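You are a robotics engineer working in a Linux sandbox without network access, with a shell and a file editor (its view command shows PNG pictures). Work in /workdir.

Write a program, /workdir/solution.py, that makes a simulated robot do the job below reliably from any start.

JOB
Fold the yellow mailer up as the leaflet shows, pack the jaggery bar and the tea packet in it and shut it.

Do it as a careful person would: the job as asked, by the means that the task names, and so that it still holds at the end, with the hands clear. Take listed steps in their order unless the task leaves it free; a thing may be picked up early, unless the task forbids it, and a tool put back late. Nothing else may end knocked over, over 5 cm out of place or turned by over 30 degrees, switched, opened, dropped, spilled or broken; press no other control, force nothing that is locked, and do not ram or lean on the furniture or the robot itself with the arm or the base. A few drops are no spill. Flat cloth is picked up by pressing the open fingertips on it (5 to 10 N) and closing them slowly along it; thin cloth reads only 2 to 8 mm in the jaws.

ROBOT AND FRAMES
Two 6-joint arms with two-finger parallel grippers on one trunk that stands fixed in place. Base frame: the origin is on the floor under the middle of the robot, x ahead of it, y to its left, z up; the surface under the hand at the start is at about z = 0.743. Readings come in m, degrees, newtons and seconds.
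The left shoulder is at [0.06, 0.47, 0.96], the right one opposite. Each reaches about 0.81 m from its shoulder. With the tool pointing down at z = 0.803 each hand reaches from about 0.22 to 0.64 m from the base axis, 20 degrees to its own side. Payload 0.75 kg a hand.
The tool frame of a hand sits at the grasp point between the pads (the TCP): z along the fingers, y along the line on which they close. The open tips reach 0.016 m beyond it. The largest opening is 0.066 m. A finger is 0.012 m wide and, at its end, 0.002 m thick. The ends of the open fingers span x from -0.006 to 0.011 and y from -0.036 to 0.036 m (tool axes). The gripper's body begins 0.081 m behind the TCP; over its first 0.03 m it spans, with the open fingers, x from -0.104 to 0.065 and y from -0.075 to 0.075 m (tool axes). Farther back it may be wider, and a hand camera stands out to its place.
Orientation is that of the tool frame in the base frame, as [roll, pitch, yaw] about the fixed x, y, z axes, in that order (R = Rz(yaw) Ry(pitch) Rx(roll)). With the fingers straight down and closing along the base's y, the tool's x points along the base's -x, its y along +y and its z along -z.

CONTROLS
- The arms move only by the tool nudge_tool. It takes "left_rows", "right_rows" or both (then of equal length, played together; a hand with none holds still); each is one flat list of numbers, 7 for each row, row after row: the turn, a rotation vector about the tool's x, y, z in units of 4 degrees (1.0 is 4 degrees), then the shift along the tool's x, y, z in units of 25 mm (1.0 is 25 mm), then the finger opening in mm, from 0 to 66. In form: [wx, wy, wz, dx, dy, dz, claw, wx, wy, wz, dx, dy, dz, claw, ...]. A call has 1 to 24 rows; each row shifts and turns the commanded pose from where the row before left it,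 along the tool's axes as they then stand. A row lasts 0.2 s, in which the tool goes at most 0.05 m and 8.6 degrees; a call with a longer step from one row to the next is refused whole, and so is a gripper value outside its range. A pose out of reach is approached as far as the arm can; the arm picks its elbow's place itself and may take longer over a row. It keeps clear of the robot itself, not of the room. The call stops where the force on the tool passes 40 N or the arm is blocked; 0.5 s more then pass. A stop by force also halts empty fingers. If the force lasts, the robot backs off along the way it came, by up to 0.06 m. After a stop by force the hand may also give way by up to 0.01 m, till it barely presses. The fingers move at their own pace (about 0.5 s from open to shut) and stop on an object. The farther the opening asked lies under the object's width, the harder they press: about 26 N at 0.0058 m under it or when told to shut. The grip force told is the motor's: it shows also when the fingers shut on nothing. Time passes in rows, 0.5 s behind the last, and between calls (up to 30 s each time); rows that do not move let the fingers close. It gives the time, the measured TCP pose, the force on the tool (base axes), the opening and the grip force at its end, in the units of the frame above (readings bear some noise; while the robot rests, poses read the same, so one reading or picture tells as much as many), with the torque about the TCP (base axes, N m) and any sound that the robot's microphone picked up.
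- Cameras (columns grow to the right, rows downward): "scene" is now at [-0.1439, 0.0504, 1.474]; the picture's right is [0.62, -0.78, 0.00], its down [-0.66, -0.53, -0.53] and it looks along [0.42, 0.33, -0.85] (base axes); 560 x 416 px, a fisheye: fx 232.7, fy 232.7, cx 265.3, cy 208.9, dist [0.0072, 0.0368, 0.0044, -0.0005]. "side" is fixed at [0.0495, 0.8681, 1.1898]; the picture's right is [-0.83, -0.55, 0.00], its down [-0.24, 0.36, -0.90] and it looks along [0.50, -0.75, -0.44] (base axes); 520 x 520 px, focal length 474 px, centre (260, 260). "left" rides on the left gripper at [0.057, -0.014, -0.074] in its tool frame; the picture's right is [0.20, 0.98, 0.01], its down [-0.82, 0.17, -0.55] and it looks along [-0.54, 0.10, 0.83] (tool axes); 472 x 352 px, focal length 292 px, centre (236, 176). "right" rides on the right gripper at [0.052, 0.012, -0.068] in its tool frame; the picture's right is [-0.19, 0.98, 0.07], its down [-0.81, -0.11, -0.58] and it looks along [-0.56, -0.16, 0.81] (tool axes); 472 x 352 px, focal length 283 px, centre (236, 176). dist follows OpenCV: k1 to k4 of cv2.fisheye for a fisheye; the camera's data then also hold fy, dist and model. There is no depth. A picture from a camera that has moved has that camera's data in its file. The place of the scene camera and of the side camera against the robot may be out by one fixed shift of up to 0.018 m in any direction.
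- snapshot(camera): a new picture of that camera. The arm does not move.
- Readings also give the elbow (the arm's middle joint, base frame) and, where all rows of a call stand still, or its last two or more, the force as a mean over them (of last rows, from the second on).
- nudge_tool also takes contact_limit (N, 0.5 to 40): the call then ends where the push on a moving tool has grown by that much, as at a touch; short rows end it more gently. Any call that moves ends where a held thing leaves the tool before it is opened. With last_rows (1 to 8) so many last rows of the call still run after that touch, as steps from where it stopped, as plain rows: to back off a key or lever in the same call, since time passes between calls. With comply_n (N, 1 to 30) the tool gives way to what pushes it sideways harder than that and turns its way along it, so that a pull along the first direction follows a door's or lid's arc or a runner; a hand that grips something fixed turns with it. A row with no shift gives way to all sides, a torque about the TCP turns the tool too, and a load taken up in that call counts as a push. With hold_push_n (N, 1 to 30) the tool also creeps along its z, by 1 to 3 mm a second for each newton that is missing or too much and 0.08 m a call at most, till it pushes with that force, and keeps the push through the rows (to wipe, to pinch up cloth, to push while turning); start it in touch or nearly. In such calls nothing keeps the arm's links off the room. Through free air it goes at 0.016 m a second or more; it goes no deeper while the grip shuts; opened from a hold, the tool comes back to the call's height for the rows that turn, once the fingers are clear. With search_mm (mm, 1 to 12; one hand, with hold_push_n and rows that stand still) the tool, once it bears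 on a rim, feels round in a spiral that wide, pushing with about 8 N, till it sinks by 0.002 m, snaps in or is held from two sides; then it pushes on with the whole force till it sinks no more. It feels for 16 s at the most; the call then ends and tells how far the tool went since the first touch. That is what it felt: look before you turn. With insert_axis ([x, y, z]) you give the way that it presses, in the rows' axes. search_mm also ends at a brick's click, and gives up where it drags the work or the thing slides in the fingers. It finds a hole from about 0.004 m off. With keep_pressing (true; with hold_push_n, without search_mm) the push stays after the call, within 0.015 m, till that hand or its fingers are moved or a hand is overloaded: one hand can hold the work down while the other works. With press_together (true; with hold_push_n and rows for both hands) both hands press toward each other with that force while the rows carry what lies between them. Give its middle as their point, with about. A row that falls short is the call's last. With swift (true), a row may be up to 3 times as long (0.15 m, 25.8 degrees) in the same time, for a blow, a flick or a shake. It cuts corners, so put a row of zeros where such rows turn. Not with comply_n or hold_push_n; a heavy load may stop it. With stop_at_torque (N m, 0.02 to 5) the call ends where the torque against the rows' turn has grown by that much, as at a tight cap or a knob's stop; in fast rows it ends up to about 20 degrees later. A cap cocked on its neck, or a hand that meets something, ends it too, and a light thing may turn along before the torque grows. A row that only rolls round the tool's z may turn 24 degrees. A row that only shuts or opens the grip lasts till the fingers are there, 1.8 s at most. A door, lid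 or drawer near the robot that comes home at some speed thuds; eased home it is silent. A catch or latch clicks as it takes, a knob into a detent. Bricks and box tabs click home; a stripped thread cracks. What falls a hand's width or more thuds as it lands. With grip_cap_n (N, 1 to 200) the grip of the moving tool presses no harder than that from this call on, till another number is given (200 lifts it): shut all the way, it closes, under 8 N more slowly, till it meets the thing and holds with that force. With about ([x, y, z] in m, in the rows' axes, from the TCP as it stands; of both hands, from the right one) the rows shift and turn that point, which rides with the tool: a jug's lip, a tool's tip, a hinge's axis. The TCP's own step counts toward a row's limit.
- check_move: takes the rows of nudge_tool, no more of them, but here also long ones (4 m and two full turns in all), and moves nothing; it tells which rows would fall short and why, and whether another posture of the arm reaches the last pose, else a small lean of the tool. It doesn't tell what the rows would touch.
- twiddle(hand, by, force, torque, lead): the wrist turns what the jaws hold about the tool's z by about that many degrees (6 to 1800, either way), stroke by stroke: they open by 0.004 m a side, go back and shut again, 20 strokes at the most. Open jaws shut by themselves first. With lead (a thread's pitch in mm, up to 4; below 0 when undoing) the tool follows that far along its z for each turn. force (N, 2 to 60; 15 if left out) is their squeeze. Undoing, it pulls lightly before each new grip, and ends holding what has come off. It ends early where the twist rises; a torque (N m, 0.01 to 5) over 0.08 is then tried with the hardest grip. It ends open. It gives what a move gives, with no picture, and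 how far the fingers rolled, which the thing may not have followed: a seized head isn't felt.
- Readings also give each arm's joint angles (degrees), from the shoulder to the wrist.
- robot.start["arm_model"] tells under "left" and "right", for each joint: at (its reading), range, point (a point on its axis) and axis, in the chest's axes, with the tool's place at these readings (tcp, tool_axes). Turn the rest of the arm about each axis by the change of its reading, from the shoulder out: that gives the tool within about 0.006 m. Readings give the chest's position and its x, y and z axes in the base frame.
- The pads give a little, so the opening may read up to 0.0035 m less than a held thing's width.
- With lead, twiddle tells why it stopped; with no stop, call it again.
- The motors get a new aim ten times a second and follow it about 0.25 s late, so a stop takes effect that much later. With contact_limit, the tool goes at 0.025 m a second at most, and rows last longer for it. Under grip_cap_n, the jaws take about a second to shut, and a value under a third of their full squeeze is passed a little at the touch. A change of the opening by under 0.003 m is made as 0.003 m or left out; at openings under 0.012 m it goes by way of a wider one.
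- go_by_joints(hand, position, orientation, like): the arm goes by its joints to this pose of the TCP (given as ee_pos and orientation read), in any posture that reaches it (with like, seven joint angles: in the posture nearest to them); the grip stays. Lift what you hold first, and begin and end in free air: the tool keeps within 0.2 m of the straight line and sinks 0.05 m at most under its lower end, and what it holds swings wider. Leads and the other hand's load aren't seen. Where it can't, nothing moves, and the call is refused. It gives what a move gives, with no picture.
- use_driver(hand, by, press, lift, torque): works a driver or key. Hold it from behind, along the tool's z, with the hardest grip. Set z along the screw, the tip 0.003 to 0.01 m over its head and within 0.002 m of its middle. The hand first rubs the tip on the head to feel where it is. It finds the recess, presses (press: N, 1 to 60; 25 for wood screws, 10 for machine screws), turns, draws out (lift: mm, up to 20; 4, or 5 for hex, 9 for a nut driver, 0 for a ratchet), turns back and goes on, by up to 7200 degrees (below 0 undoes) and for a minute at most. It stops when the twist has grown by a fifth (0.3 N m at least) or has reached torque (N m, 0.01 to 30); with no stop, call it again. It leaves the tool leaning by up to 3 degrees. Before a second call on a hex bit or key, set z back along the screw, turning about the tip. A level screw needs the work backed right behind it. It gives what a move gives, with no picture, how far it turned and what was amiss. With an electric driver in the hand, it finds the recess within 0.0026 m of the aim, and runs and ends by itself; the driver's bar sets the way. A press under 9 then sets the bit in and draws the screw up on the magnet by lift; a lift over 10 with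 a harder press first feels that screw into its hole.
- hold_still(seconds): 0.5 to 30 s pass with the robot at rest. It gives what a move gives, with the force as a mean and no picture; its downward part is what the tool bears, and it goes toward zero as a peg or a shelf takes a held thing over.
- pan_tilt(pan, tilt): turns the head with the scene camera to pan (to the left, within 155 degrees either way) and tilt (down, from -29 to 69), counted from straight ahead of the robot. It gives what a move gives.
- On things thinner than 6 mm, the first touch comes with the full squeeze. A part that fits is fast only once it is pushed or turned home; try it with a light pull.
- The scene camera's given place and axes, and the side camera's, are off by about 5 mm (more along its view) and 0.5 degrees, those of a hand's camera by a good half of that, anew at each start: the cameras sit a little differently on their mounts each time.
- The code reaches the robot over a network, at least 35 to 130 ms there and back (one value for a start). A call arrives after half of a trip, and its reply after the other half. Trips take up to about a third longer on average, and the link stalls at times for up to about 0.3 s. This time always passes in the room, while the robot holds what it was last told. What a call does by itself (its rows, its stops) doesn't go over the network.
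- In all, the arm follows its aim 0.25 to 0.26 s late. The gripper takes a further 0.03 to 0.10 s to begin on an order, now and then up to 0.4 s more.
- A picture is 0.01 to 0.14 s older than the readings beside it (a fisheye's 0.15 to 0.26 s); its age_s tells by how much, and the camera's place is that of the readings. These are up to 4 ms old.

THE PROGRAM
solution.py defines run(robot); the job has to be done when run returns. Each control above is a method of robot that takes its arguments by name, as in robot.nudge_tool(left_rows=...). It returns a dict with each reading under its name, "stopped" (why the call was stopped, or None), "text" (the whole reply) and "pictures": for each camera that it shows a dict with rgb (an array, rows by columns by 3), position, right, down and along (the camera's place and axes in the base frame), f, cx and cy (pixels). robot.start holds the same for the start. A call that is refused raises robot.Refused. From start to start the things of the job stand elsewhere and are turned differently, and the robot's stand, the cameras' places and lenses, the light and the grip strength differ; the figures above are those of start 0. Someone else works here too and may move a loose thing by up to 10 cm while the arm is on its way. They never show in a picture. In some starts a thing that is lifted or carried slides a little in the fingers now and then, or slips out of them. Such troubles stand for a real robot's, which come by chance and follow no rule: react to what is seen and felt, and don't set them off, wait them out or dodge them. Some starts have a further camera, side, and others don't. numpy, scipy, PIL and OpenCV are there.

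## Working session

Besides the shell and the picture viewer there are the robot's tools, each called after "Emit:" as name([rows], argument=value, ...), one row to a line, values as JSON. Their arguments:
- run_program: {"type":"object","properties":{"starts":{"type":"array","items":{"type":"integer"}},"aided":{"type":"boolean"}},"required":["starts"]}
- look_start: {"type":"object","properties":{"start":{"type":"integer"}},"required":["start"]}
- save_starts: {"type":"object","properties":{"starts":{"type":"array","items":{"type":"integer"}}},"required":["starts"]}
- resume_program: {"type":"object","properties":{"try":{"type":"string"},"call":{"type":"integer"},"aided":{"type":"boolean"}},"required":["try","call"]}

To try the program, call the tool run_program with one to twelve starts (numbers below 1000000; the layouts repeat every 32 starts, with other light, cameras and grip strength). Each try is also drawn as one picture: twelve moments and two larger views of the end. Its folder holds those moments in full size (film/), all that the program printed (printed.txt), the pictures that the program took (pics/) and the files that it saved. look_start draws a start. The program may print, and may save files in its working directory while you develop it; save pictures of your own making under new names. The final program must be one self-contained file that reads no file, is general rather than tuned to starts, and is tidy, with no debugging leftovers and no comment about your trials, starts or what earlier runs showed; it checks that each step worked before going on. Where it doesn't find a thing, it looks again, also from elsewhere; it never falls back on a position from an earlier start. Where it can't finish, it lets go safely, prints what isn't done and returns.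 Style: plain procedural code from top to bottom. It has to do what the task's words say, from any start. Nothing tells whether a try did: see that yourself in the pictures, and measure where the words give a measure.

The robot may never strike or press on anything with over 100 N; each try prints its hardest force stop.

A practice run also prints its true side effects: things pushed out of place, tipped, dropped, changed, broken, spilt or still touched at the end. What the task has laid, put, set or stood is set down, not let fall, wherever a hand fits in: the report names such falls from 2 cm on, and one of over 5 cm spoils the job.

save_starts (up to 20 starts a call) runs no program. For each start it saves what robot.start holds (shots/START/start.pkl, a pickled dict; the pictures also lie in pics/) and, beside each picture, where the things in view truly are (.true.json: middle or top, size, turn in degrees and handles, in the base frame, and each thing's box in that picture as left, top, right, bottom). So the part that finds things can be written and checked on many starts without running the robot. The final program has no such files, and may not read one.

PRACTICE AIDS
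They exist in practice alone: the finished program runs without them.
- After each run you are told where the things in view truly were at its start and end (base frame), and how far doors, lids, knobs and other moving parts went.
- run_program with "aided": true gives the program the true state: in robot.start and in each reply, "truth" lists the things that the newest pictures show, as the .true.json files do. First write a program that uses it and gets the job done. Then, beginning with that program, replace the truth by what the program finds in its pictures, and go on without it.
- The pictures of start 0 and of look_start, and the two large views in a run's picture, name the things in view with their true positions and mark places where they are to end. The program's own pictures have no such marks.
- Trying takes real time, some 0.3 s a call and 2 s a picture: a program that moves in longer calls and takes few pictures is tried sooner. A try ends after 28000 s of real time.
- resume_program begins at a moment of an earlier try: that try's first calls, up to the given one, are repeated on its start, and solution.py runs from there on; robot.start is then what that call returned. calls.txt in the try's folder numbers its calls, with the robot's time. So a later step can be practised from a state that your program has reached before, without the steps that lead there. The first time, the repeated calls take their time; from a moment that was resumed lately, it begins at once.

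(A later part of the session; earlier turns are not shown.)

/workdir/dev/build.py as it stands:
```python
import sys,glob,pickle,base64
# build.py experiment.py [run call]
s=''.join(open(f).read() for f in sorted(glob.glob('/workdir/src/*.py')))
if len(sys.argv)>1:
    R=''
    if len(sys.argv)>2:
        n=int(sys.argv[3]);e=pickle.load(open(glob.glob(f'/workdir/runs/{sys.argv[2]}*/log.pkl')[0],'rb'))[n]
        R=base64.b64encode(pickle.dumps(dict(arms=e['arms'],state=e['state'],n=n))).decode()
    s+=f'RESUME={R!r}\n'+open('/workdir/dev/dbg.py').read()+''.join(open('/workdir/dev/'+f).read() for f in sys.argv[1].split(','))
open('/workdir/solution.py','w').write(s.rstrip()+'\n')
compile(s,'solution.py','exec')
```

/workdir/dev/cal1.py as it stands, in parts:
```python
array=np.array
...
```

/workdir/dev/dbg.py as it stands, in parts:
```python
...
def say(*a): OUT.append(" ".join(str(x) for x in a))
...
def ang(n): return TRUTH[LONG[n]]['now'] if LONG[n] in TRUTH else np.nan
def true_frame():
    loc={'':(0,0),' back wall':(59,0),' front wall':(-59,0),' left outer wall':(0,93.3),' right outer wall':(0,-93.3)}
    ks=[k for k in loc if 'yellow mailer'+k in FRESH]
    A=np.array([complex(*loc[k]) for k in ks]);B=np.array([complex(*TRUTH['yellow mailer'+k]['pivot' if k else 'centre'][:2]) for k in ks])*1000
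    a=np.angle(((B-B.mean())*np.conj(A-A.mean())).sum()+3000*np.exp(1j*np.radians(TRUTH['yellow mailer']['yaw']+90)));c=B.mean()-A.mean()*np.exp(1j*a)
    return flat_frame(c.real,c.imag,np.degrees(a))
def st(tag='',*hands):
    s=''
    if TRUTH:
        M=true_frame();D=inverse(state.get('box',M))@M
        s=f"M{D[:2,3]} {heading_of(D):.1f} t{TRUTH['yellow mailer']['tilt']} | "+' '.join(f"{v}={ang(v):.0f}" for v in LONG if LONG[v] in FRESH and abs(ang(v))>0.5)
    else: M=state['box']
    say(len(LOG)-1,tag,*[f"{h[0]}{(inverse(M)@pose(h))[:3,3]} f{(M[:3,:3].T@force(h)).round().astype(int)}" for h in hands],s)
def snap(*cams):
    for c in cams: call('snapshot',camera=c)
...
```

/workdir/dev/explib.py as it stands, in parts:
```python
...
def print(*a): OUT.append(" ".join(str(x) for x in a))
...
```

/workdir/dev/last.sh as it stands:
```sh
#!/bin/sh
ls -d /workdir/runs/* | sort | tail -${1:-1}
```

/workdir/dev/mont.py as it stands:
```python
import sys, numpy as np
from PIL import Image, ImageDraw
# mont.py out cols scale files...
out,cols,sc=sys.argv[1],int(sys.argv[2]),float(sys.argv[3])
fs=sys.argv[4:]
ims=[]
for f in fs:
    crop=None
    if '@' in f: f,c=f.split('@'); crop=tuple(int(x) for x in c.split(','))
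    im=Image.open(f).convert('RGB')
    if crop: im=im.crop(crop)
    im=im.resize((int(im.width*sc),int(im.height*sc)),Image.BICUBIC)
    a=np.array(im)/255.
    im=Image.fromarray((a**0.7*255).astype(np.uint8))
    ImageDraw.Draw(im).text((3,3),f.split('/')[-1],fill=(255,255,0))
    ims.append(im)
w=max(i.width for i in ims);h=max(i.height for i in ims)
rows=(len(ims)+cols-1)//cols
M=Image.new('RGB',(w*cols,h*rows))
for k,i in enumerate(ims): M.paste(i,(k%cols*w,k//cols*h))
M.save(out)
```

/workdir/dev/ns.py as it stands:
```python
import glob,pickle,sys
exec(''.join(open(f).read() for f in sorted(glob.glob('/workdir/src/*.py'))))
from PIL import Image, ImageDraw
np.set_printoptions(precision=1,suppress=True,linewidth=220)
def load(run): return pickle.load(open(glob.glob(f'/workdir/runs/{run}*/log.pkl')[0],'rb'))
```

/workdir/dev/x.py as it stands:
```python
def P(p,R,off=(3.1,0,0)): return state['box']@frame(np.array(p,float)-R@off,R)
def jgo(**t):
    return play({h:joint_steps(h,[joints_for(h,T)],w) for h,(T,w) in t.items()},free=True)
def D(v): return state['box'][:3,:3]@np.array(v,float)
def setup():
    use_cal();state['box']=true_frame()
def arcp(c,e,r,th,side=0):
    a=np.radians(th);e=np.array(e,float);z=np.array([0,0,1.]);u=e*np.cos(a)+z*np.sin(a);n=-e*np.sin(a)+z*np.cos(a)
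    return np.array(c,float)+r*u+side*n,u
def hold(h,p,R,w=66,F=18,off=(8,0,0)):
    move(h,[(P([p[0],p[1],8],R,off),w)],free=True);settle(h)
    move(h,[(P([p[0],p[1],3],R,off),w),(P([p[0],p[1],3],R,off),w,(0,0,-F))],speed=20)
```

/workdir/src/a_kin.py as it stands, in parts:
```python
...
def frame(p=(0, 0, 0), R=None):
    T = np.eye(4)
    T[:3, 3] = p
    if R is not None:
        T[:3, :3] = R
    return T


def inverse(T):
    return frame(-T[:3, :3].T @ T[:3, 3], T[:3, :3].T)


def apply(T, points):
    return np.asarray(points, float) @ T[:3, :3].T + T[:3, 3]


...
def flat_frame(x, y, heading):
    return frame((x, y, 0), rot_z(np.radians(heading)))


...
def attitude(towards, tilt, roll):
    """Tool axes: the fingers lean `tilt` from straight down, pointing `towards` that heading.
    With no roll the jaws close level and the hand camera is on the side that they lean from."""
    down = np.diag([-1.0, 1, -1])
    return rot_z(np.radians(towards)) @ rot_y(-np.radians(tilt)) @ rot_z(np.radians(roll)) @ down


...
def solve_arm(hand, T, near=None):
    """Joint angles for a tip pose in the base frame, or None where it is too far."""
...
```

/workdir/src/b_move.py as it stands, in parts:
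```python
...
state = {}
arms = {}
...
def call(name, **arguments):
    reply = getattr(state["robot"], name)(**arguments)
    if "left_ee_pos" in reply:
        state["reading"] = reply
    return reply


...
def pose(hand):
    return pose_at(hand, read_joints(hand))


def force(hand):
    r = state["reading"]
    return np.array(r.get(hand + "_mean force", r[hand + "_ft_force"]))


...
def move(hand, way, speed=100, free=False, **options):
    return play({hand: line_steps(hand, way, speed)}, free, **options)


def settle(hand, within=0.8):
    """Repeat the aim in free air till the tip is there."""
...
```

View /tmp/m.png

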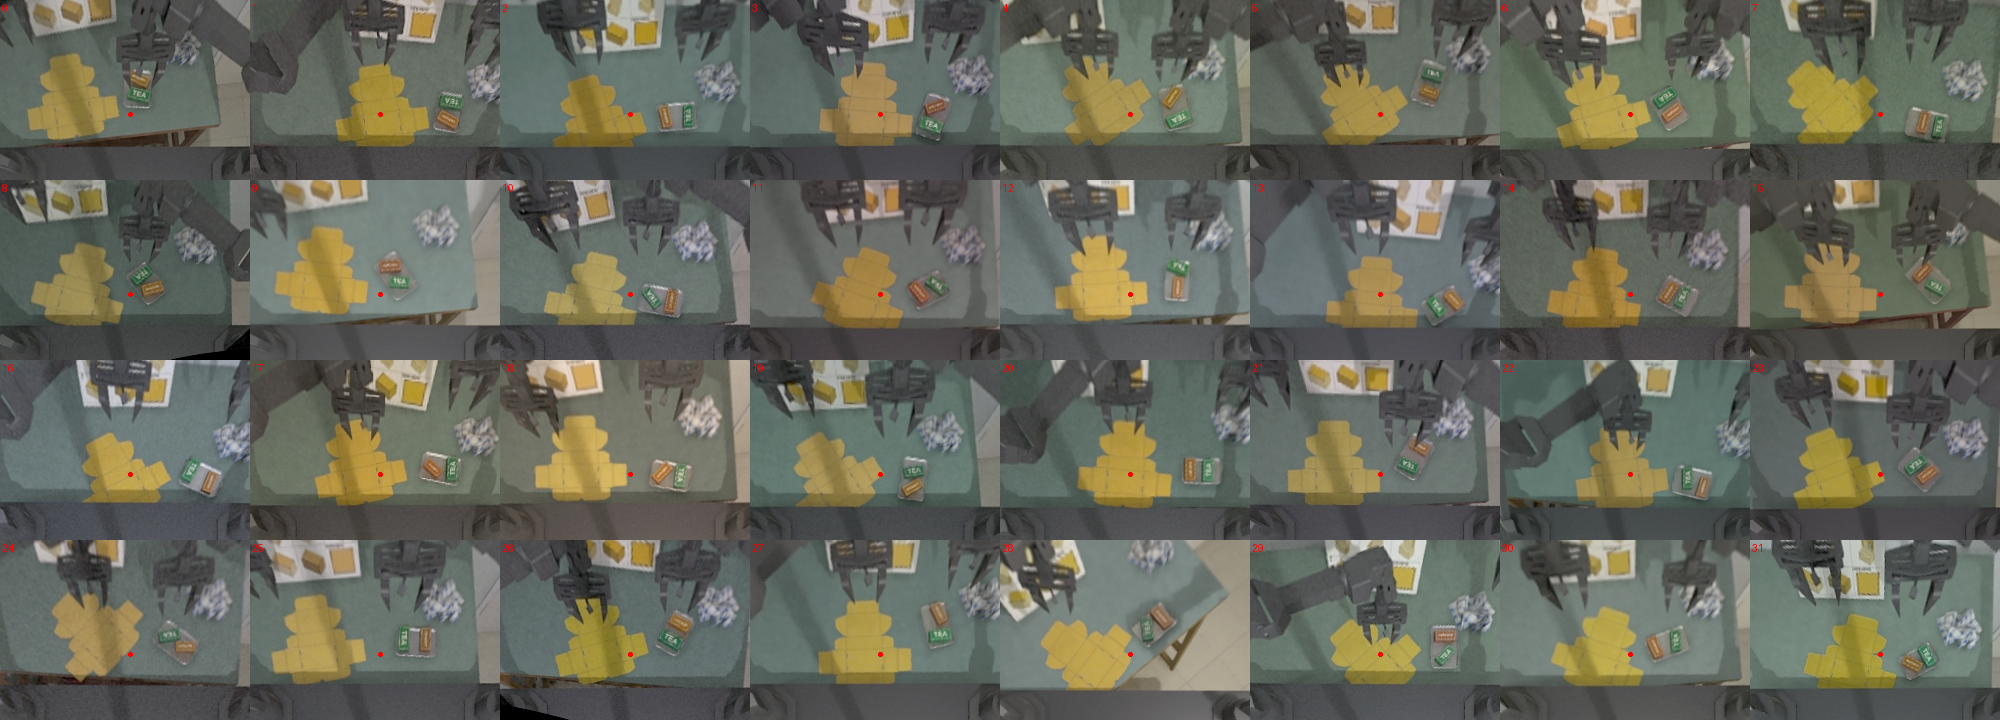

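```bash
cd /workdir && cat >> dev/x.py <<'EOF'
def see():
    snap('scene');state['box']=true_frame()
def drag(goal):
    R=attitude(0,0,0)
    jgo(left=(P([20,30,50],R),66))
    hold('left',(20,30),R,F=8,off=(3,0,0));st('press','left')
    state['box']=goal
    move('left',[(P([20,30,3],R),66,(0,0,-8))],speed=80);st('dragged','left')
    move('left',[(P([20,30,60],R),66)],free=True);see()
FG={}
def finger(e,al,roll=90):
    """attitude whose lower finger faces an edge that points along e"""
    R=attitude(np.degrees(np.arctan2(-e[1],-e[0])),al,roll);FG.update(R=R,sg=np.sign(R[:,1]@np.array(e,float)))
def L(p,w): return (P(p,FG['R'],(3.1,FG['sg']*w/2,0)),w)
def s2(t):
    w=state['reading']['left_width']*1000
    st(f"{t} {apply(inverse(state['box'])@pose('left'),(3.1,FG['sg']*w/2,0))} w{w:.0f} f{force('left').round()}")
def lift(c,e,r,top=80,shrink=0.25,log=True):
    c=np.array(c,float);e=np.array(e,float);p=c+e*(r+3.5)
    move('left',[L([*p[:2],30],60),L([*p[:2],4],60)],free=True);settle('left');snap('left')
    T=L([*p[:2],0],60)[0]
    move('left',[(T,60,(0,0,-1))],speed=10)
    move('left',[(T,44,(0,0,-1))]*3);s2('shut')
    ths=np.arange(5,top+1,5)
    for part in np.array_split(ths,4 if log else 1):
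        move('left',[L(arcp(c-e*(4.5+shrink*min(t,50)),e,r-max(t-50,0)*.3,t,-1)[0],44) for t in part],speed=40);s2(f'up{part[-1]}')
EOF
cat > dev/e3.py <<'EOF'
def main():
    setup()
    jgo(right=(frame((300,-330,250),attitude(0,0,0)),66))
    drag(flat_frame(380,250,0))
    e=(-1,0,0);c=(-59,25,1.5);finger(e,10,-90)
    jgo(left=L([-127,25,60],60))
    lift(c,e,64.3)
    p=apply(inverse(state['box'])@pose('left'),(3.1,FG['sg']*22,0))
    move('left',[L(p+[-10,0,40],60)]);s2('off');see()
    for top in(110,125,140):
        a=ang('F')
        if a<10: break
        move('left',[L(arcp(c,e,68,a-12)[0]+[0,0,40],60),L(arcp(c,e,68,a-12)[0],60),L(arcp(c,e,55,a-10)[0],50)])
        move('left',[L(arcp(c,e,r,t,-1.5)[0],50) for t,r in zip(np.linspace(a,top,10),np.linspace(55,45,10))],speed=60);s2(f'push{top}')
        p=arcp(c,e,45,top)[0]
        move('left',[L(arcp(c,e,55,top-50)[0],50),L(arcp(c,e,55,top-50)[0]+[0,0,40],50)]);s2('off')
        call('hold_still',seconds=20);s2('20s');see()
    snap('side')
    e=(0,1,0);c=(0,161.7,1.5);finger(e,10,90)
    jgo(left=L([0,232,90],60))
    lift(c,e,66.6,top=100)
    p=apply(inverse(state['box'])@pose('left'),(3.1,FG['sg']*22,0))
    move('left',[L(p+[0,10,50],60)]);s2('off');snap('side');see()
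EOF
python3 dev/build.py cal1.py,x.py,e3.py; cd dev; python3 - <<'EOF'
from ns import *
for t,r in((0,90),(0,-90),(-90,90),(-90,-90),(90,90),(90,-90)):
    print(t,r,np.degrees(solve_arm('left',frame((300,275,745),attitude(t,10,r)))))
EOF
```

```text
0 90 [ 43.9  18.  136.  -20.6  20.  153. ]
0 -90 [ 43.9  18.  136.  -20.6  20.  -27. ]
-90 90 [ 33.3  18.6 134.7  22.1  22.7  13.2]
-90 -90 [  33.3   18.6  134.7   22.1   22.7 -166.8]
90 90 [  44.1   23.5  124.3  -11.3   39.7 -126.8]
90 -90 [ 44.1  23.5 124.3 -11.3  39.7  53.2]
```

Emit:
run_program(starts=[1], aided=true)

```text
start 1: the program ran to its end; ended at 51 s after 43 calls; force stops 0; side effects: none; picture: runs/015_start1/film.png
truly, at the start (base frame, m): yellow mailer middle [0.332, -0.007, 0.744], turned -81.0 degrees; jaggery bar middle [0.347, -0.326, 0.756], turned -119.0 degrees; yellow mailer inside top [0.336, -0.007, 0.745], turned -81.0 degrees; tea packet middle [0.431, -0.342, 0.757], turned 80.0 degrees; yellow mailer back wall middle [0.423, 0.007, 0.744], turned to -0.0 degrees (shut 90.0, open 0.0); parcel tray middle [0.389, -0.334, 0.749], turned -100.0 degrees; yellow mailer left outer wall middle [0.313, 0.117, 0.744], turned to -0.0 degrees (shut 90.0, open 0.0); yellow mailer left back ear middle [0.404, 0.121, 0.744], turned to 0.0 degrees (shut 90.0, open 0.0); yellow mailer right inner wall middle [0.362, -0.202, 0.744], turned to 0.0 degrees (shut 90.0, open 0.0); yellow mailer front wall middle [0.242, -0.021, 0.744], turned to 0.0 degrees (shut 90.0, open 0.0); yellow mailer left wall top middle [0.308, 0.153, 0.744], turned to 0.0 degrees (shut 90.0, open 0.0); yellow mailer right wall top middle [0.357, -0.167, 0.744], turned to 0.0 degrees (shut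 90.0, open 0.0); yellow mailer left front ear middle [0.226, 0.094, 0.744], turned to -0.0 degrees (shut 90.0, open 0.0); yellow mailer lid middle [0.512, 0.02, 0.744], turned to -0.0 degrees (shut 90.0, open 0.0); yellow mailer right back ear middle [0.439, -0.109, 0.744], turned to 0.0 degrees (shut 90.0, open 0.0); yellow mailer right outer wall middle [0.351, -0.132, 0.744], turned to -0.0 degrees (shut 90.0, open 0.0)
truly, at the end (base frame, m): yellow mailer middle [0.348, 0.111, 0.744], turned -88.0 degrees; jaggery bar middle [0.347, -0.326, 0.756], turned -119.0 degrees; yellow mailer inside top [0.352, 0.111, 0.745], turned -88.0 degrees; tea packet middle [0.431, -0.342, 0.757], turned 80.0 degrees; yellow mailer left outer wall middle [0.344, 0.237, 0.744], turned to -0.0 degrees (shut 90.0, open 0.0); yellow mailer left wall top middle [0.343, 0.273, 0.744], turned to 0.0 degrees (shut 90.0, open 0.0); yellow mailer left inner wall middle [0.342, 0.308, 0.744], turned to 0.0 degrees (shut 90.0, open 0.0); yellow mailer left back ear middle [0.435, 0.229, 0.744], turned to 0.0 degrees (shut 90.0, open 0.0); yellow mailer left front ear middle [0.254, 0.224, 0.744], turned to 0.0 degrees (shut 90.0, open 0.0); yellow mailer back wall middle [0.439, 0.113, 0.744], turned to -0.0 degrees (shut 90.0, open 0.0); yellow mailer front wall middle [0.256, 0.108, 0.744], turned to -0.0 degrees (shut 90.0, open 0.0); yellow mailer left lid wing middle [0.527, 0.222, 0.744], turned to 0.0 degrees (shut 90.0, open 0.0); yellow mailer lid middle [0.529, 0.116, 0.744], turned to 0.0 degrees (shut 90.0, open 0.0); parcel tray middle [0.389, -0.334, 0.749], turned -100.0 degrees; yellow mailer right outer wall middle [0.351, -0.015, 0.744], turned to -0.0 degrees (shut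 90.0, open 0.0); yellow mailer right back ear middle [0.441, -0.003, 0.744], turned to 0.0 degrees (shut 90.0, open 0.0)
truly, parts that move: yellow mailer back wall turns from 90 (shut) to 0 (open) degrees: -0 at the start, -0 to -0 on the way, -0 at the end; yellow mailer left outer wall turns from 90 (shut) to 0 (open) degrees: -0 at the start, -0 to -0 on the way, -0 at the end; yellow mailer left back ear turns from 90 (shut) to 0 (open) degrees: 0 at the start, 0 to 0 on the way, 0 at the end; yellow mailer right inner wall turns from 90 (shut) to 0 (open) degrees: 0 at the start, 0 to 0 on the way, 0 at the end; yellow mailer front wall turns from 90 (shut) to 0 (open) degrees: 0 at the start, 0 to 0 on the way, -0 at the end; yellow mailer left wall top turns from 90 (shut) to 0 (open) degrees: 0 at the start, 0 to 0 on the way, 0 at the end; yellow mailer right wall top turns from 90 (shut) to 0 (open) degrees: 0 at the start, 0 to 0 on the way, 0 at the end; yellow mailer left front ear turns from 90 (shut) to 0 (open) degrees: -0 at the start, -0 to -0 on the way, 0 at the end
```

```bash
cd /workdir && cat $(dev/last.sh)/out.txt
```

```text
8 press l[22.2 30.6  1.7] f[ 1 -3 13] M[0. 0.] 0.0 t0 | 
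9 dragged l[ 56.2 163.9   2.2] f[ 4 -4 -1] M[ -33.1 -134.8] 1.1 t0 | 
20 shut [-119.1   24.5   25.7] w44 f[ 1. -1.  2.] M[-0. -0.] -0.0 t0 | 
21 up20 [-109.4   24.3   47.9] w44 f[-1.  1. -3.] M[-0. -0.] -0.0 t0 | 
22 up40 [-93.7  23.   67.7] w44 f[-1.  0. -3.] M[-0. -0.] -0.0 t0 | 
23 up60 [-75.6  25.   77.8] w44 f[-1.  3.  1.] M[-0. -0.] -0.0 t0 | 
24 up80 [-53.6  25.6  80.3] w44 f[-3.  4. -0.] M[-0. -0.] -0.0 t0 | 
25 off [-63.4  26.  144.6] w60 f[-0.  1. -3.] M[-0. -0.] -0.0 t0 | 
36 shut [ -0.1 223.8   1.4] w44 f[-3.  2.  1.] M[ 0.7 -4.8] 0.3 t0 | 
37 up25 [ -0.6 211.5  31.6] w44 f[-0.  1. -3.] M[ 0.7 -4.8] 0.3 t0 | 
38 up50 [ -0.9 187.5  53.7] w44 f[-1.  1. -4.] M[ 0.7 -4.8] 0.3 t0 | 
39 up75 [ -1.4 161.1  57.9] w44 f[-4.  2.  0.] M[ 0.7 -4.8] 0.3 t0 | 
40 up100 [ -0.6 136.6  53.4] w44 f[-4.  2.  1.] M[ 0.7 -4.8] 0.3 t0 | 
41 off [ -1.5 145.3 105.1] w60 f[-1. -0. -3.] M[ 0.7 -4.8] 0.3 t0 | 
```

```bash
cd /workdir && python3 - <<'EOF'
s=open('dev/x.py').read()
s=s.replace("F=8,off=(3,0,0))","F=15,off=(3,0,0))").replace("66,(0,0,-8))],speed=80","66,(0,0,-15))],speed=80")
s+='''
def tipA(): return apply(inverse(state['box'])@pose('left'),(3.1,FG['sg']*state['reading']['left_width']*500,0))
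def caplift(c,e,r,ths=(4,8,16,24,32,40,48),cap=2):
    c=np.array(c,float);e=np.array(e,float);p=c+e*(r+3.5)
    move('left',[L([*p[:2],30],60),L([*p[:2],4],60)],free=True,grip_cap_n=200);settle('left');snap('left')
    T=L([*p[:2],0.5],60)[0]
    move('left',[(T,60,(0,0,-1))],speed=10)
    arms['left']['opening']=0
    move('left',[(T,0,(0,0,-1))],grip_cap_n=cap);s2('shut')
    for t in ths:
        move('left',[(L(arcp(c,e,r,t)[0],50)[0],0)],speed=40);s2(f'up{t}')
        if state['reading']['left_width']<0.025: break
    arms['left']['opening']=60
    move('left',[(arms['left']['goal'],60)]*2,grip_cap_n=200)
    move('left',[L(tipA()+e*10+[0,0,40],60)]);s2('off')
def overfold(n,c,e,r,top,a=None,r2=None):
    if a is None: a=ang(n)
    move('left',[L(arcp(c,e,r+6,a-12)[0]+[0,0,40],60),L(arcp(c,e,r+6,a-12)[0],60),L(arcp(c,e,r-6,a-8)[0],50)])
    move('left',[L(arcp(c,e,q,t,-1.5)[0],50) for t,q in zip(np.linspace(a,top,10),np.linspace(r-6,r2 or r-18,10))],speed=60);s2(f'push{top}')
    move('left',[L(arcp(c,e,r-10,t,-1.5)[0],50) for t in(top-15,top-30,top-50)]+[L(arcp(c,e,r-10,top-50)[0]+[0,0,45],50)]);s2('off')
'''
open('dev/x.py','w').write(s)
EOF
cat > dev/e3.py <<'EOF'
def main():
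    setup()
    jgo(right=(frame((300,-330,250),attitude(0,0,0)),66))
    drag(flat_frame(430,100,0))
    Rr=attitude(80,40,0)
    e=(-1,0,0);c=(-59,40,1.5);finger(e,10,-90)
    jgo(left=L([-127,40,60],60),right=(P([0,-135,50],Rr),66))
    hold('right',(0,-135),Rr)
    caplift(c,e,64.3);see()
    for top in(90,110,125,140):
        if ang('F')<10: break
        overfold('F',c,e,64.3,top)
        call('hold_still',seconds=20);s2('20s');see()
    snap('side')
    e=(0,1,0);c=(0,165,1.5);finger(e,10,90)
    jgo(left=L([0,232,120],60))
    caplift(c,e,63.3);see()
    for top in(90,130,160):
        if ang('Li')+ang('Lt')<10: break
        overfold('Li',c,e,63.3,top,ang('Li')+ang('Lt'));see()
    snap('side')
    e=(0,1,0);c=(85,90,1.5)
    move('left',[L([85,150,120],60)])
    caplift(c,e,54.7);see()
    for top in(90,125,160):
        if ang('Lbe')<10: break
        overfold('Lbe',c,e,54.7,top);see()
    call('hold_still',seconds=30);s2('30s')
EOF
python3 dev/build.py cal1.py,x.py,e3.py
```

```text
(no output)
```

Emit:
run_program(starts=[1], aided=true)

```text
start 1: the program ran to its end; ended at 114 s after 64 calls; force stops 0; side effects: tea mailer right side is still touched; picture: runs/016_start1/film.png
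truly, at the start (base frame, m): yellow mailer middle [0.332, -0.007, 0.744], turned -81.0 degrees; jaggery bar middle [0.347, -0.326, 0.756], turned -119.0 degrees; yellow mailer inside top [0.336, -0.007, 0.745], turned -81.0 degrees; tea packet middle [0.431, -0.342, 0.757], turned 80.0 degrees; yellow mailer back wall middle [0.423, 0.007, 0.744], turned to -0.0 degrees (shut 90.0, open 0.0); parcel tray middle [0.389, -0.334, 0.749], turned -100.0 degrees; yellow mailer left outer wall middle [0.313, 0.117, 0.744], turned to -0.0 degrees (shut 90.0, open 0.0); yellow mailer left back ear middle [0.404, 0.121, 0.744], turned to 0.0 degrees (shut 90.0, open 0.0); yellow mailer right inner wall middle [0.362, -0.202, 0.744], turned to 0.0 degrees (shut 90.0, open 0.0); yellow mailer front wall middle [0.242, -0.021, 0.744], turned to 0.0 degrees (shut 90.0, open 0.0); yellow mailer left wall top middle [0.308, 0.153, 0.744], turned to 0.0 degrees (shut 90.0, open 0.0); yellow mailer right wall top middle [0.357, -0.167, 0.744], turned to 0.0 degrees (shut 90.0, open 0.0); yellow mailer left front ear middle [0.226, 0.094, 0.744], turned to -0.0 degrees (shut 90.0, open 0.0); yellow mailer lid middle [0.512, 0.02, 0.744], turned to -0.0 degrees (shut 90.0, open 0.0); yellow mailer right back ear middle [0.439, -0.109, 0.744], turned to 0.0 degrees (shut 90.0, open 0.0); yellow mailer right outer wall middle [0.351, -0.132, 0.744], turned to -0.0 degrees (shut 90.0, open 0.0)
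truly, at the end (base frame, m): yellow mailer middle [0.383, 0.054, 0.744], turned -91.0 degrees; jaggery bar middle [0.347, -0.326, 0.756], turned -119.0 degrees; yellow mailer inside top [0.387, 0.053, 0.745], turned -91.0 degrees; tea packet middle [0.431, -0.342, 0.757], turned 80.0 degrees; yellow mailer right outer wall middle [0.38, -0.072, 0.744], turned to -0.0 degrees (shut 90.0, open 0.0); yellow mailer right wall top middle [0.379, -0.108, 0.744], turned to 0.3 degrees (shut 90.0, open 0.0); yellow mailer right inner wall middle [0.378, -0.144, 0.744], turned to -0.0 degrees (shut 90.0, open 0.0); yellow mailer left back ear middle [0.475, 0.168, 0.744], turned to 1.1 degrees (shut 90.0, open 0.0); yellow mailer right back ear middle [0.47, -0.065, 0.744], turned to 0.0 degrees (shut 90.0, open 0.0); yellow mailer right front ear middle [0.29, -0.061, 0.744], turned to 0.0 degrees (shut 90.0, open 0.0); yellow mailer left outer wall middle [0.385, 0.179, 0.744], turned to 0.3 degrees (shut 90.0, open 0.0); yellow mailer left wall top middle [0.386, 0.215, 0.744], turned to -0.2 degrees (shut 90.0, open 0.0); yellow mailer left lid wing middle [0.567, 0.156, 0.744], turned to 0.0 degrees (shut 90.0, open 0.0); yellow mailer left inner wall middle [0.387, 0.251, 0.744], turned to -0.1 degrees (shut 90.0, open 0.0); yellow mailer back wall middle [0.474, 0.052, 0.744], turned to -0.0 degrees (shut 90.0, open 0.0); yellow mailer front wall middle [0.292, 0.055, 0.744], turned to 0.0 degrees (shut 90.0, open 0.0)
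truly, parts that move: yellow mailer back wall turns from 90 (shut) to 0 (open) degrees: -0 at the start, -0 to -0 on the way, -0 at the end; yellow mailer left outer wall turns from 90 (shut) to 0 (open) degrees: -0 at the start, -0 to 4 on the way, 0.3 at the end; yellow mailer left back ear turns from 90 (shut) to 0 (open) degrees: 0 at the start, 0 to 3.6 on the way, 1.1 at the end; yellow mailer right inner wall turns from 90 (shut) to 0 (open) degrees: 0 at the start, 0 to 0 on the way, -0 at the end; yellow mailer front wall turns from 90 (shut) to 0 (open) degrees: 0 at the start, 0 to 0.1 on the way, 0 at the end; yellow mailer left wall top turns from 90 (shut) to 0 (open) degrees: 0 at the start, -0.2 to 7.3 on the way, -0.2 at the end; yellow mailer right wall top turns from 90 (shut) to 0 (open) degrees: 0 at the start, 0 to 0.3 on the way, 0.3 at the end; yellow mailer left front ear turns from 90 (shut) to 0 (open) degrees: -0 at the start, -0 to -0 on the way, 0 at the end
```

```bash
cd /workdir && cat $(dev/last.sh)/out.txt | grep -v 'up[0-3]\|up[48] '
```

```text
8 press l[22.6 30.6  1.9] f[ 4 -9 18] M[0. 0.] 0.0 t0 | 
9 dragged l[59.7 73.5  2.1] f[-10   2  18] M[-50.8 -50.4] -0.3 t0 | 
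23 shut [-121.9   39.9   -0.4] w46 f[-2. -0.  1.] M[1.  0.2] -0.6 t0 | 
27 off [-135.1   35.5   51.1] w60 f[ 1. -1. -2.] M[1.  0.2] -0.6 t0 | 
38 shut [ -0.5 227.6  -0.2] w48 f[-3.  4.  1.] M[0. 0.] -0.0 t0 | 
44 up40 [ -0.2 190.   47. ] w4 f[ 1.  0. -1.] M[0. 0.] -0.0 t0 | 
46 off [ -2.4 225.7  81.3] w60 f[-0.  0. -4.] M[0. 0.] -0.0 t0 | 
57 shut [ 84.5 144.4  -0.1] w47 f[-5.  6.  2.] M[ 1.  -0.3] 0.1 t0 | 
62 off [ 84.1 156.6  56.1] w60 f[ 5. -4. -2.] M[ 1.  -0.2] -0.0 t0 | Lbe=1
64 30s [ 82.7 157.1  56.1] w60 f[ 4. -3. -2.] M[-0.   0.2] -0.0 t0 | Lbe=1
```

```bash
cd /workdir && cat $(dev/last.sh)/out.txt | grep 'up[0-3]\|up[48] '; r=$(dev/last.sh); python3 dev/mont.py /tmp/m.png 3 1 $(ls $r/pics/*_left.png | tail -3)
```

```text
24 up4 [-116.1   40.     8. ] w32 f[ 1. -2. -2.] M[1.  0.2] -0.6 t0 | 
25 up8 [-108.    40.5   13. ] w17 f[-1.  2. -2.] M[1.  0.2] -0.6 t0 | 
39 up4 [ -1.9 227.5   5.9] w42 f[ 4.  1. -3.] M[0. 0.] -0.0 t0 | Lo=2 Lt=1
40 up8 [ -1.7 227.4   9.5] w42 f[ 0.  5. -2.] M[0. 0.] -0.0 t0 | Lo=3 Lt=2 Li=1
41 up16 [ -1.9 226.3  17.4] w42 f[-0.  5. -3.] M[0. 0.] -0.0 t0 | Lo=4 Lt=4 Li=4
42 up24 [ -1.9 224.1  25.7] w42 f[-1.  6. -3.] M[0. 0.] -0.0 t0 | Lo=4 Lt=7 Li=7
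43 up32 [ -1.3 211.5  35.8] w37 f[-1.  1. -2.] M[0. 0.] -0.0 t0 | 
58 up4 [ 84.7 144.2   3.8] w44 f[ 4. -1. -3.] M[ 1.  -0.3] 0.1 t0 | Lbe=4
59 up8 [ 84.8 134.4  11.6] w30 f[-0.  0. -3.] M[ 1.  -0.3] 0.1 t0 | Lbe=1
60 up16 [ 84.6 125.5  19.7] w15 f[-0. -0. -3.] M[ 1.  -0.3] 0.1 t0 | Lbe=1
```

View /tmp/m.png

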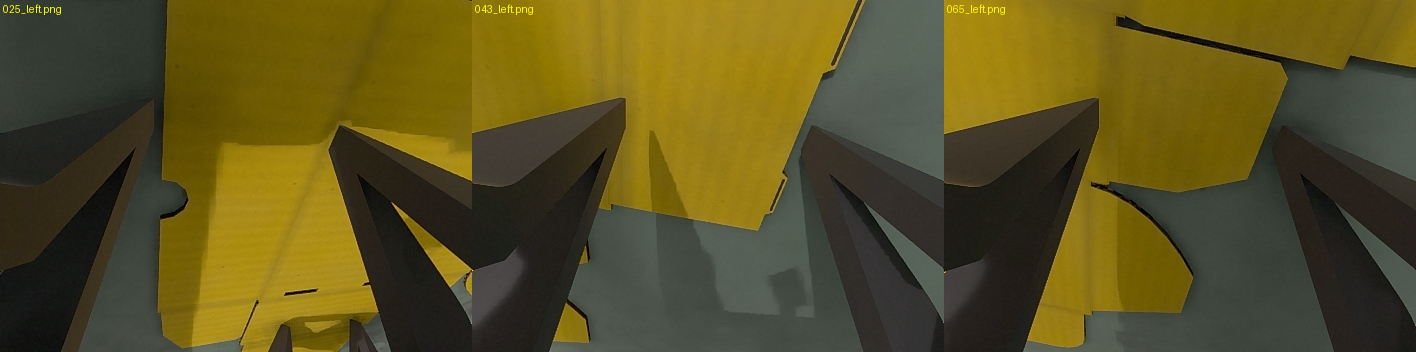

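```bash
cd /workdir && cat > dev/e3.py <<'EOF'
def main():
    setup()
    Rr=attitude(90,30,0)
    e=np.array((0,1.,0));finger(e,10,90)
    jgo(left=L([85,170,50],60),right=(P([30,-55,50],Rr),66))
    hold('right',(30,-55),Rr,F=25);see()
    def trial(c,r,al,mode,F,names):
        finger(e,al,90);state['box']=true_frame()
        c=np.array(c,float);p=c+e*(r+3.5)
        move('left',[L([*p[:2],12],60),L([*p[:2],4],60)],free=True,grip_cap_n=200);settle('left')
        T=L([*p[:2],0.5],60)[0]
        move('left',[(T,60,(0,0,-2))],speed=10)
        ths=np.arange(4,29,4)
        if mode=='cap':
            arms['left']['opening']=0
            move('left',[(T,0,(0,0,-2))],grip_cap_n=F);a=tipA();w=state['reading']['left_width']
            move('left',[(L(arcp(c,e,r,t)[0],50)[0],0) for t in ths],speed=40)
        else:
            move('left',[(*L([*(c+e*r)[:2],0.5],60),D(-F*e)+[0,0,-2])],speed=6);a=tipA();w=0
            move('left',[(*L(arcp(c,e,r,t)[0],60),D(-F*arcp(c,e,r,t)[1])) for t in ths],speed=40)
        say(names[0],al,mode,F,a,round(w*1000),'->',tipA(),round(state['reading']['left_width']*1000),[round(ang(n)) for n in names],(inverse(state['box'])@true_frame())[:2,3])
        arms['left']['opening']=60
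        move('left',[(arms['left']['goal'],60),L(c+e*(r+6)+[0,0,30],60)],grip_cap_n=200)
    snap('left')
    for al in(7,16):
        for mode,F in(('cap',3),('cap',5),('push',6),('push',12)):
            trial((85,90,1.5),54.7,al,mode,F,['Lbe'])
            trial((0,161.7,1.5),66.6,al,mode,F,['Lo','Lt','Li'])
    move('right',[(P([30,-100,60],Rr),66)]);see()
    c=np.array((194,82,1.5));r=56.7
    def Bp(al,y,z):
        finger(e,al,90);return P([194,y,z],FG['R'],(3.1,-FG['sg']*31,0))
    yb=82+r+2-64
    move('left',[(Bp(3,yb,40),66),(Bp(3,yb,8),66)],free=True);settle('left');snap('left')
    move('left',[(Bp(3,yb,3),66,(0,0,-12))],speed=10);s2('down')
    arms['left']['opening']=0
    move('left',[(Bp(3,yb,3),0,(0,0,-12))],grip_cap_n=5);s2('shut')
    for t in(5,15,30,45):
        move('left',[(Bp(-t,yb,3),0,(0,0,-12))]);s2(f'piv{t}')
    snap('left')
    arms['left']['opening']=66
    move('left',[(Bp(-45,yb,3),66),(Bp(-45,yb,40),66)]);s2('off')
EOF
python3 dev/build.py cal1.py,x.py,e3.py
```

```text
(no output)
```

Emit:
run_program(starts=[1], aided=true)

```text
start 1: the program ran to its end; ended at 201 s after 141 calls; force stops 0; side effects: none; picture: runs/017_start1/film.png
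truly, at the start (base frame, m): yellow mailer middle [0.332, -0.007, 0.744], turned -81.0 degrees; jaggery bar middle [0.347, -0.326, 0.756], turned -119.0 degrees; yellow mailer inside top [0.336, -0.007, 0.745], turned -81.0 degrees; tea packet middle [0.431, -0.342, 0.757], turned 80.0 degrees; yellow mailer back wall middle [0.423, 0.007, 0.744], turned to -0.0 degrees (shut 90.0, open 0.0); parcel tray middle [0.389, -0.334, 0.749], turned -100.0 degrees; yellow mailer left outer wall middle [0.313, 0.117, 0.744], turned to -0.0 degrees (shut 90.0, open 0.0); yellow mailer left back ear middle [0.404, 0.121, 0.744], turned to 0.0 degrees (shut 90.0, open 0.0); yellow mailer right inner wall middle [0.362, -0.202, 0.744], turned to 0.0 degrees (shut 90.0, open 0.0); yellow mailer front wall middle [0.242, -0.021, 0.744], turned to 0.0 degrees (shut 90.0, open 0.0); yellow mailer left wall top middle [0.308, 0.153, 0.744], turned to 0.0 degrees (shut 90.0, open 0.0); yellow mailer right wall top middle [0.357, -0.167, 0.744], turned to 0.0 degrees (shut 90.0, open 0.0); yellow mailer left front ear middle [0.226, 0.094, 0.744], turned to -0.0 degrees (shut 90.0, open 0.0); yellow mailer lid middle [0.512, 0.02, 0.744], turned to -0.0 degrees (shut 90.0, open 0.0); yellow mailer right back ear middle [0.439, -0.109, 0.744], turned to 0.0 degrees (shut 90.0, open 0.0); yellow mailer right outer wall middle [0.351, -0.132, 0.744], turned to -0.0 degrees (shut 90.0, open 0.0)
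truly, at the end (base frame, m): yellow mailer middle [0.343, -0.061, 0.744], turned -82.0 degrees; jaggery bar middle [0.349, -0.357, 0.756], turned -110.0 degrees; yellow mailer inside top [0.347, -0.06, 0.745], turned -82.0 degrees; tea packet middle [0.435, -0.359, 0.757], turned 90.0 degrees; yellow mailer left inner wall middle [0.317, 0.135, 0.746], turned to 0.6 degrees (shut 90.0, open 0.0); yellow mailer left wall top middle [0.322, 0.1, 0.745], turned to 0.4 degrees (shut 90.0, open 0.0); yellow mailer right outer wall middle [0.36, -0.186, 0.744], turned to 0.0 degrees (shut 90.0, open 0.0); yellow mailer right back ear middle [0.448, -0.164, 0.744], turned to 0.0 degrees (shut 90.0, open 0.0); yellow mailer right wall top middle [0.364, -0.221, 0.744], turned to -0.0 degrees (shut 90.0, open 0.0); yellow mailer left outer wall middle [0.326, 0.064, 0.744], turned to 0.6 degrees (shut 90.0, open 0.0); yellow mailer right inner wall middle [0.369, -0.256, 0.744], turned to -0.0 degrees (shut 90.0, open 0.0); yellow mailer back wall middle [0.434, -0.049, 0.744], turned to -0.0 degrees (shut 90.0, open 0.0); yellow mailer right front ear middle [0.269, -0.188, 0.744], turned to 0.0 degrees (shut 90.0, open 0.0); yellow mailer left back ear middle [0.417, 0.064, 0.754], turned to 23.9 degrees (shut 90.0, open 0.0); yellow mailer left front ear middle [0.238, 0.043, 0.744], turned to 0.0 degrees (shut 90.0, open 0.0); yellow mailer right lid wing middle [0.537, -0.142, 0.744], turned to 0.0 degrees (shut 90.0, open 0.0)
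truly, parts that move: yellow mailer back wall turns from 90 (shut) to 0 (open) degrees: -0 at the start, -0 to -0 on the way, -0 at the end; yellow mailer left outer wall turns from 90 (shut) to 0 (open) degrees: -0 at the start, -0 to 3.5 on the way, 0.6 at the end; yellow mailer left back ear turns from 90 (shut) to 0 (open) degrees: 0 at the start, 0 to 54.8 on the way, 23.9 at the end; yellow mailer right inner wall turns from 90 (shut) to 0 (open) degrees: 0 at the start, 0 to 0 on the way, -0 at the end; yellow mailer front wall turns from 90 (shut) to 0 (open) degrees: 0 at the start, 0 to 0 on the way, -0 at the end; yellow mailer left wall top turns from 90 (shut) to 0 (open) degrees: 0 at the start, -0.8 to 14.8 on the way, 0.4 at the end; yellow mailer right wall top turns from 90 (shut) to 0 (open) degrees: 0 at the start, 0 to 0 on the way, -0 at the end; yellow mailer left front ear turns from 90 (shut) to 0 (open) degrees: -0 at the start, -0 to -0 on the way, 0 at the end
```

```bash
cd /workdir && cat $(dev/last.sh)/out.txt
```

```text
Lbe 7 cap 3 [ 86.  143.6  -0.8] 44 -> [ 86.2 138.4  24.5] 36 [27] [ 0.1 -0.4]
Lo 7 cap 3 [  0.4 227.5  -0.9] 44 -> [  0.6 222.   30.7] 42 [4, 10, 10] [0. 0.]
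Lbe 7 cap 5 [ 85.6 143.1  -0.6] 40 -> [ 84.8 119.7  31. ] 9 [55] [ 0.2 -0. ]
Lo 7 cap 5 [ -1.4 227.2  -1.2] 37 -> [ -1.4 220.1  31. ] 34 [0, 14, 14] [-0.2 -0.2]
Lbe 7 push 6 [ 82.7 138.2   1.2] 0 -> [ 83.3 134.4  24.6] 60 [36] [0. 0.]
Lo 7 push 6 [  2.3 227.7  -0.5] 0 -> [  2.1 219.3  32.8] 61 [0, 15, 15] [0. 0.]
Lbe 7 push 12 [ 85.6 127.8   5. ] 0 -> [ 82.5 124.6  23.7] 60 [47] [0. 0.]
Lo 7 push 12 [  1.4 226.   -0.7] 0 -> [  1.4 219.2  29.9] 62 [0, 13, 14] [-0.  -1.4]
  STOP 77 stopped in row 4 (left hand): the held thing left the tool; the commanded pose is now the measured o
Lbe 16 cap 3 [ 85.1 134.3   2.5] 26 -> [ 85.1 126.7  19.6] 13 [40] [ 0.2 -0. ]
Lo 16 cap 3 [  0.7 204.1   5.8] 0 -> [  0.9 197.7  39.8] 0 [0, 0, 0] [  1.  -10.2]
  STOP 95 stopped in row 4 (left hand): the held thing left the tool; the commanded pose is now the measured o
Lbe 16 cap 5 [ 84.7 134.4   1.3] 28 -> [ 85.2 125.9  17.3] 14 [34] [ 0.8 -4.8]
Lo 16 cap 5 [  0.2 203.5   4.9] 0 -> [ -1.1 197.   38.5] 0 [0, 0, 0] [ -0.6 -18.7]
Lbe 16 push 6 [ 82.7 138.6   3.2] 0 -> [ 83.1 133.9  25.2] 61 [35] [ 0.2 -0.2]
Lo 16 push 6 [  0.7 225.9   0.6] 0 -> [ -0.  215.7  33.1] 60 [0, 0, 1] [ 0.1 -5.5]
Lbe 16 push 12 [ 84.4 129.3   6.4] 0 -> [ 82.4 127.1  24.4] 61 [40] [ 1.1 -0.8]
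Lo 16 push 12 [  1.1 217.    3.7] 0 -> [  0.3 210.1  34. ] 60 [1, 0, 1] [ -0.9 -11.6]
Traceback (most recent call last):
  File "solution.py", line 428, in run
    try: main()
         ~~~~^^
  File "solution.py", line 540, in main
    move('left',[(Bp(3,yb,40),66),(Bp(3,yb,8),66)],free=True);settle('left');snap('left')
    ~~~~^^^^^^^^^^^^^^^^^^^^^^^^^^^^^^^^^^^^^^^^^^^^^^^^^^^^^
  File "solution.py", line 290, in move
    return play({hand: line_steps(hand, way, speed)}, free, **options)
                       ~~~~~~~~~~^^^^^^^^^^^^^^^^^^
  File "solution.py", line 270, in line_steps
    raise Trouble("a pose is out of the %s arm's reach" % hand)
<run_path>.Trouble: a pose is out of the left arm's reach
```

```bash
cd /workdir
cat >> dev/x.py <<'EOF'
def pushlift(c,e,r,top=60,F=8):
    c=np.array(c,float);e=np.array(e,float);p=c+e*(r+3.5)
    move('left',[L([*p[:2],25],60),L([*p[:2],4],60)],free=True);settle('left');snap('left')
    move('left',[(*L([*p[:2],0.5],60),(0,0,-2))],speed=10)
    move('left',[(*L([*(c+e*r)[:2],0.5],60),D(-F*e)+[0,0,-2])],speed=6);s2('in')
    ths=np.arange(4,top+1,4)
    for part in np.array_split(ths,2):
        move('left',[(*L(arcp(c,e,r,t)[0],60),D(-F*arcp(c,e,r,t)[1])) for t in part],speed=40);s2(f'up{part[-1]}')
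    move('left',[L(tipA()+e*10+[0,0,40],60)]);s2('off')
EOF
cat > dev/e3.py <<'EOF'
def main():
    setup()
    R=attitude(0,0,0)
    jgo(left=(P([40,0,50],R),66),right=(frame((300,-330,250),attitude(0,0,0)),66));see()
    for F,v,d in((4,15,(20,25)),(15,15,(20,25)),(4,60,(20,25)),(25,40,(20,25))):
        state['box']=true_frame()
        hold('left',(40,0),R,F=F,off=(3,0,0))
        move('left',[(P([40+d[0],d[1],3],R),66,(0,0,-F))],speed=v);st(f'drag {F} {v}','left')
        move('left',[(P([40+d[0],d[1],20],R),66)],free=True)
    see()
    e=np.array((0,1.,0));r=63.3
    def Bp(al,y,z):
        finger(e,al,90);return P([0,y,z],FG['R'],(3.1,-FG['sg']*31,0))
    yb=228.3+1.5-64
    jgo(left=(Bp(3,yb+4,40),66))
    move('left',[(Bp(3,yb+4,8),66)],free=True);settle('left');snap('left')
    move('left',[(Bp(6,yb+4,7),66,(0,0,-2)),(Bp(6,yb-3,7),66,(0,0,-2))],speed=10);s2('side');yb-=3
    move('left',[(Bp(2,yb,3),66,(0,0,-12))],speed=10);s2('down')
    arms['left']['opening']=0
    move('left',[(Bp(2,yb,3),0,(0,0,-12))],grip_cap_n=5);s2('shut')
    for t in(5,15,25):
        move('left',[(Bp(-t,yb,3),0,(0,0,-12))]);s2(f'piv{t}')
    arms['left']['opening']=66
    move('left',[(Bp(-25,yb,3),66),(Bp(-25,yb,40),66)],grip_cap_n=200);s2('off');see()
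    Rr=attitude(80,30,0)
    e=(-1,0,0);c=(-59,40,1.5);finger(e,7,-90)
    jgo(left=L([-127,40,60],60),right=(P([20,-55,50],Rr),66))
    hold('right',(20,-55),Rr,F=25)
    pushlift(c,e,64.3);see()
    move('right',[(P([20,-55,30],Rr),66),(P([20,-170,30],Rr),66)]);hold('right',(20,-170),Rr,F=25)
    for top in(90,110,125,140):
        if ang('F')<10: break
        overfold('F',c,e,64.3,top)
        call('hold_still',seconds=20);s2('20s');see()
    snap('side')
    e=(0,1,0);c=(0,161.7,1.5);finger(e,7,90)
    jgo(left=L([0,232,120],60))
    pushlift(c,e,66.6,top=80);see()
    for top in(90,130,160):
        if ang('Li')+ang('Lt')<10: break
        overfold('Li',c,e,63.3,top,ang('Li')+ang('Lt'));see()
    snap('side')
    e=(0,1,0);c=(85,90,1.5)
    move('left',[L([85,150,120],60)])
    pushlift(c,e,54.7);see()
    for top in(90,125,160):
        if ang('Lbe')<10: break
        overfold('Lbe',c,e,54.7,top);see()
    call('hold_still',seconds=30);s2('30s')
EOF
python3 dev/build.py cal1.py,x.py,e3.py
```

```text
(no output)
```

Emit:
run_program(starts=[1], aided=true)

```text
start 1: the program ran to its end; ended at 159 s after 105 calls; force stops 0; side effects: tea mailer right roll is still touched; picture: runs/018_start1/film.png
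truly, at the start (base frame, m): yellow mailer middle [0.332, -0.007, 0.744], turned -81.0 degrees; jaggery bar middle [0.347, -0.326, 0.756], turned -119.0 degrees; yellow mailer inside top [0.336, -0.007, 0.745], turned -81.0 degrees; tea packet middle [0.431, -0.342, 0.757], turned 80.0 degrees; yellow mailer back wall middle [0.423, 0.007, 0.744], turned to -0.0 degrees (shut 90.0, open 0.0); parcel tray middle [0.389, -0.334, 0.749], turned -100.0 degrees; yellow mailer left outer wall middle [0.313, 0.117, 0.744], turned to -0.0 degrees (shut 90.0, open 0.0); yellow mailer left back ear middle [0.404, 0.121, 0.744], turned to 0.0 degrees (shut 90.0, open 0.0); yellow mailer right inner wall middle [0.362, -0.202, 0.744], turned to 0.0 degrees (shut 90.0, open 0.0); yellow mailer front wall middle [0.242, -0.021, 0.744], turned to 0.0 degrees (shut 90.0, open 0.0); yellow mailer left wall top middle [0.308, 0.153, 0.744], turned to 0.0 degrees (shut 90.0, open 0.0); yellow mailer right wall top middle [0.357, -0.167, 0.744], turned to 0.0 degrees (shut 90.0, open 0.0); yellow mailer left front ear middle [0.226, 0.094, 0.744], turned to -0.0 degrees (shut 90.0, open 0.0); yellow mailer lid middle [0.512, 0.02, 0.744], turned to -0.0 degrees (shut 90.0, open 0.0); yellow mailer right back ear middle [0.439, -0.109, 0.744], turned to 0.0 degrees (shut 90.0, open 0.0); yellow mailer right outer wall middle [0.351, -0.132, 0.744], turned to -0.0 degrees (shut 90.0, open 0.0)
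truly, at the end (base frame, m): yellow mailer middle [0.356, 0.052, 0.744], turned -85.0 degrees; jaggery bar middle [0.347, -0.326, 0.756], turned -119.0 degrees; yellow mailer inside top [0.36, 0.052, 0.745], turned -85.0 degrees; tea packet middle [0.431, -0.342, 0.757], turned 80.0 degrees; yellow mailer right wall top middle [0.371, -0.109, 0.744], turned to -0.1 degrees (shut 90.0, open 0.0); yellow mailer right inner wall middle [0.374, -0.144, 0.744], turned to 0.4 degrees (shut 90.0, open 0.0); yellow mailer right outer wall middle [0.368, -0.073, 0.744], turned to -0.0 degrees (shut 90.0, open 0.0); yellow mailer right back ear middle [0.457, -0.056, 0.744], turned to 1.3 degrees (shut 90.0, open 0.0); yellow mailer left back ear middle [0.436, 0.176, 0.747], turned to 7.4 degrees (shut 90.0, open 0.0); yellow mailer left inner wall middle [0.342, 0.218, 0.782], turned to 9.9 degrees (shut 90.0, open 0.0); yellow mailer right front ear middle [0.277, -0.072, 0.744], turned to 1.3 degrees (shut 90.0, open 0.0); yellow mailer left outer wall middle [0.345, 0.178, 0.744], turned to 0.7 degrees (shut 90.0, open 0.0); yellow mailer left wall top middle [0.342, 0.211, 0.748], turned to 69.0 degrees (shut 90.0, open 0.0); yellow mailer back wall middle [0.448, 0.06, 0.744], turned to -0.0 degrees (shut 90.0, open 0.0); yellow mailer left lid wing middle [0.528, 0.174, 0.744], turned to -0.0 degrees (shut 90.0, open 0.0); yellow mailer right lid wing middle [0.547, -0.038, 0.744], turned to 1.0 degrees (shut 90.0, open 0.0)
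truly, parts that move: yellow mailer back wall turns from 90 (shut) to 0 (open) degrees: -0 at the start, -0.1 to 0.1 on the way, -0 at the end; yellow mailer left outer wall turns from 90 (shut) to 0 (open) degrees: -0 at the start, -0.2 to 13 on the way, 0.7 at the end; yellow mailer left back ear turns from 90 (shut) to 0 (open) degrees: 0 at the start, -0.1 to 7.4 on the way, 7.4 at the end; yellow mailer right inner wall turns from 90 (shut) to 0 (open) degrees: 0 at the start, 0 to 0.4 on the way, 0.4 at the end; yellow mailer front wall turns from 90 (shut) to 0 (open) degrees: 0 at the start, 0 to 0 on the way, 0 at the end; yellow mailer left wall top turns from 90 (shut) to 0 (open) degrees: 0 at the start, -0.3 to 137.9 on the way, 69 at the end; yellow mailer right wall top turns from 90 (shut) to 0 (open) degrees: 0 at the start, -0.1 to 6.8 on the way, -0.1 at the end; yellow mailer left front ear turns from 90 (shut) to 0 (open) degrees: -0 at the start, -0.1 to -0 on the way, 0 at the end
```

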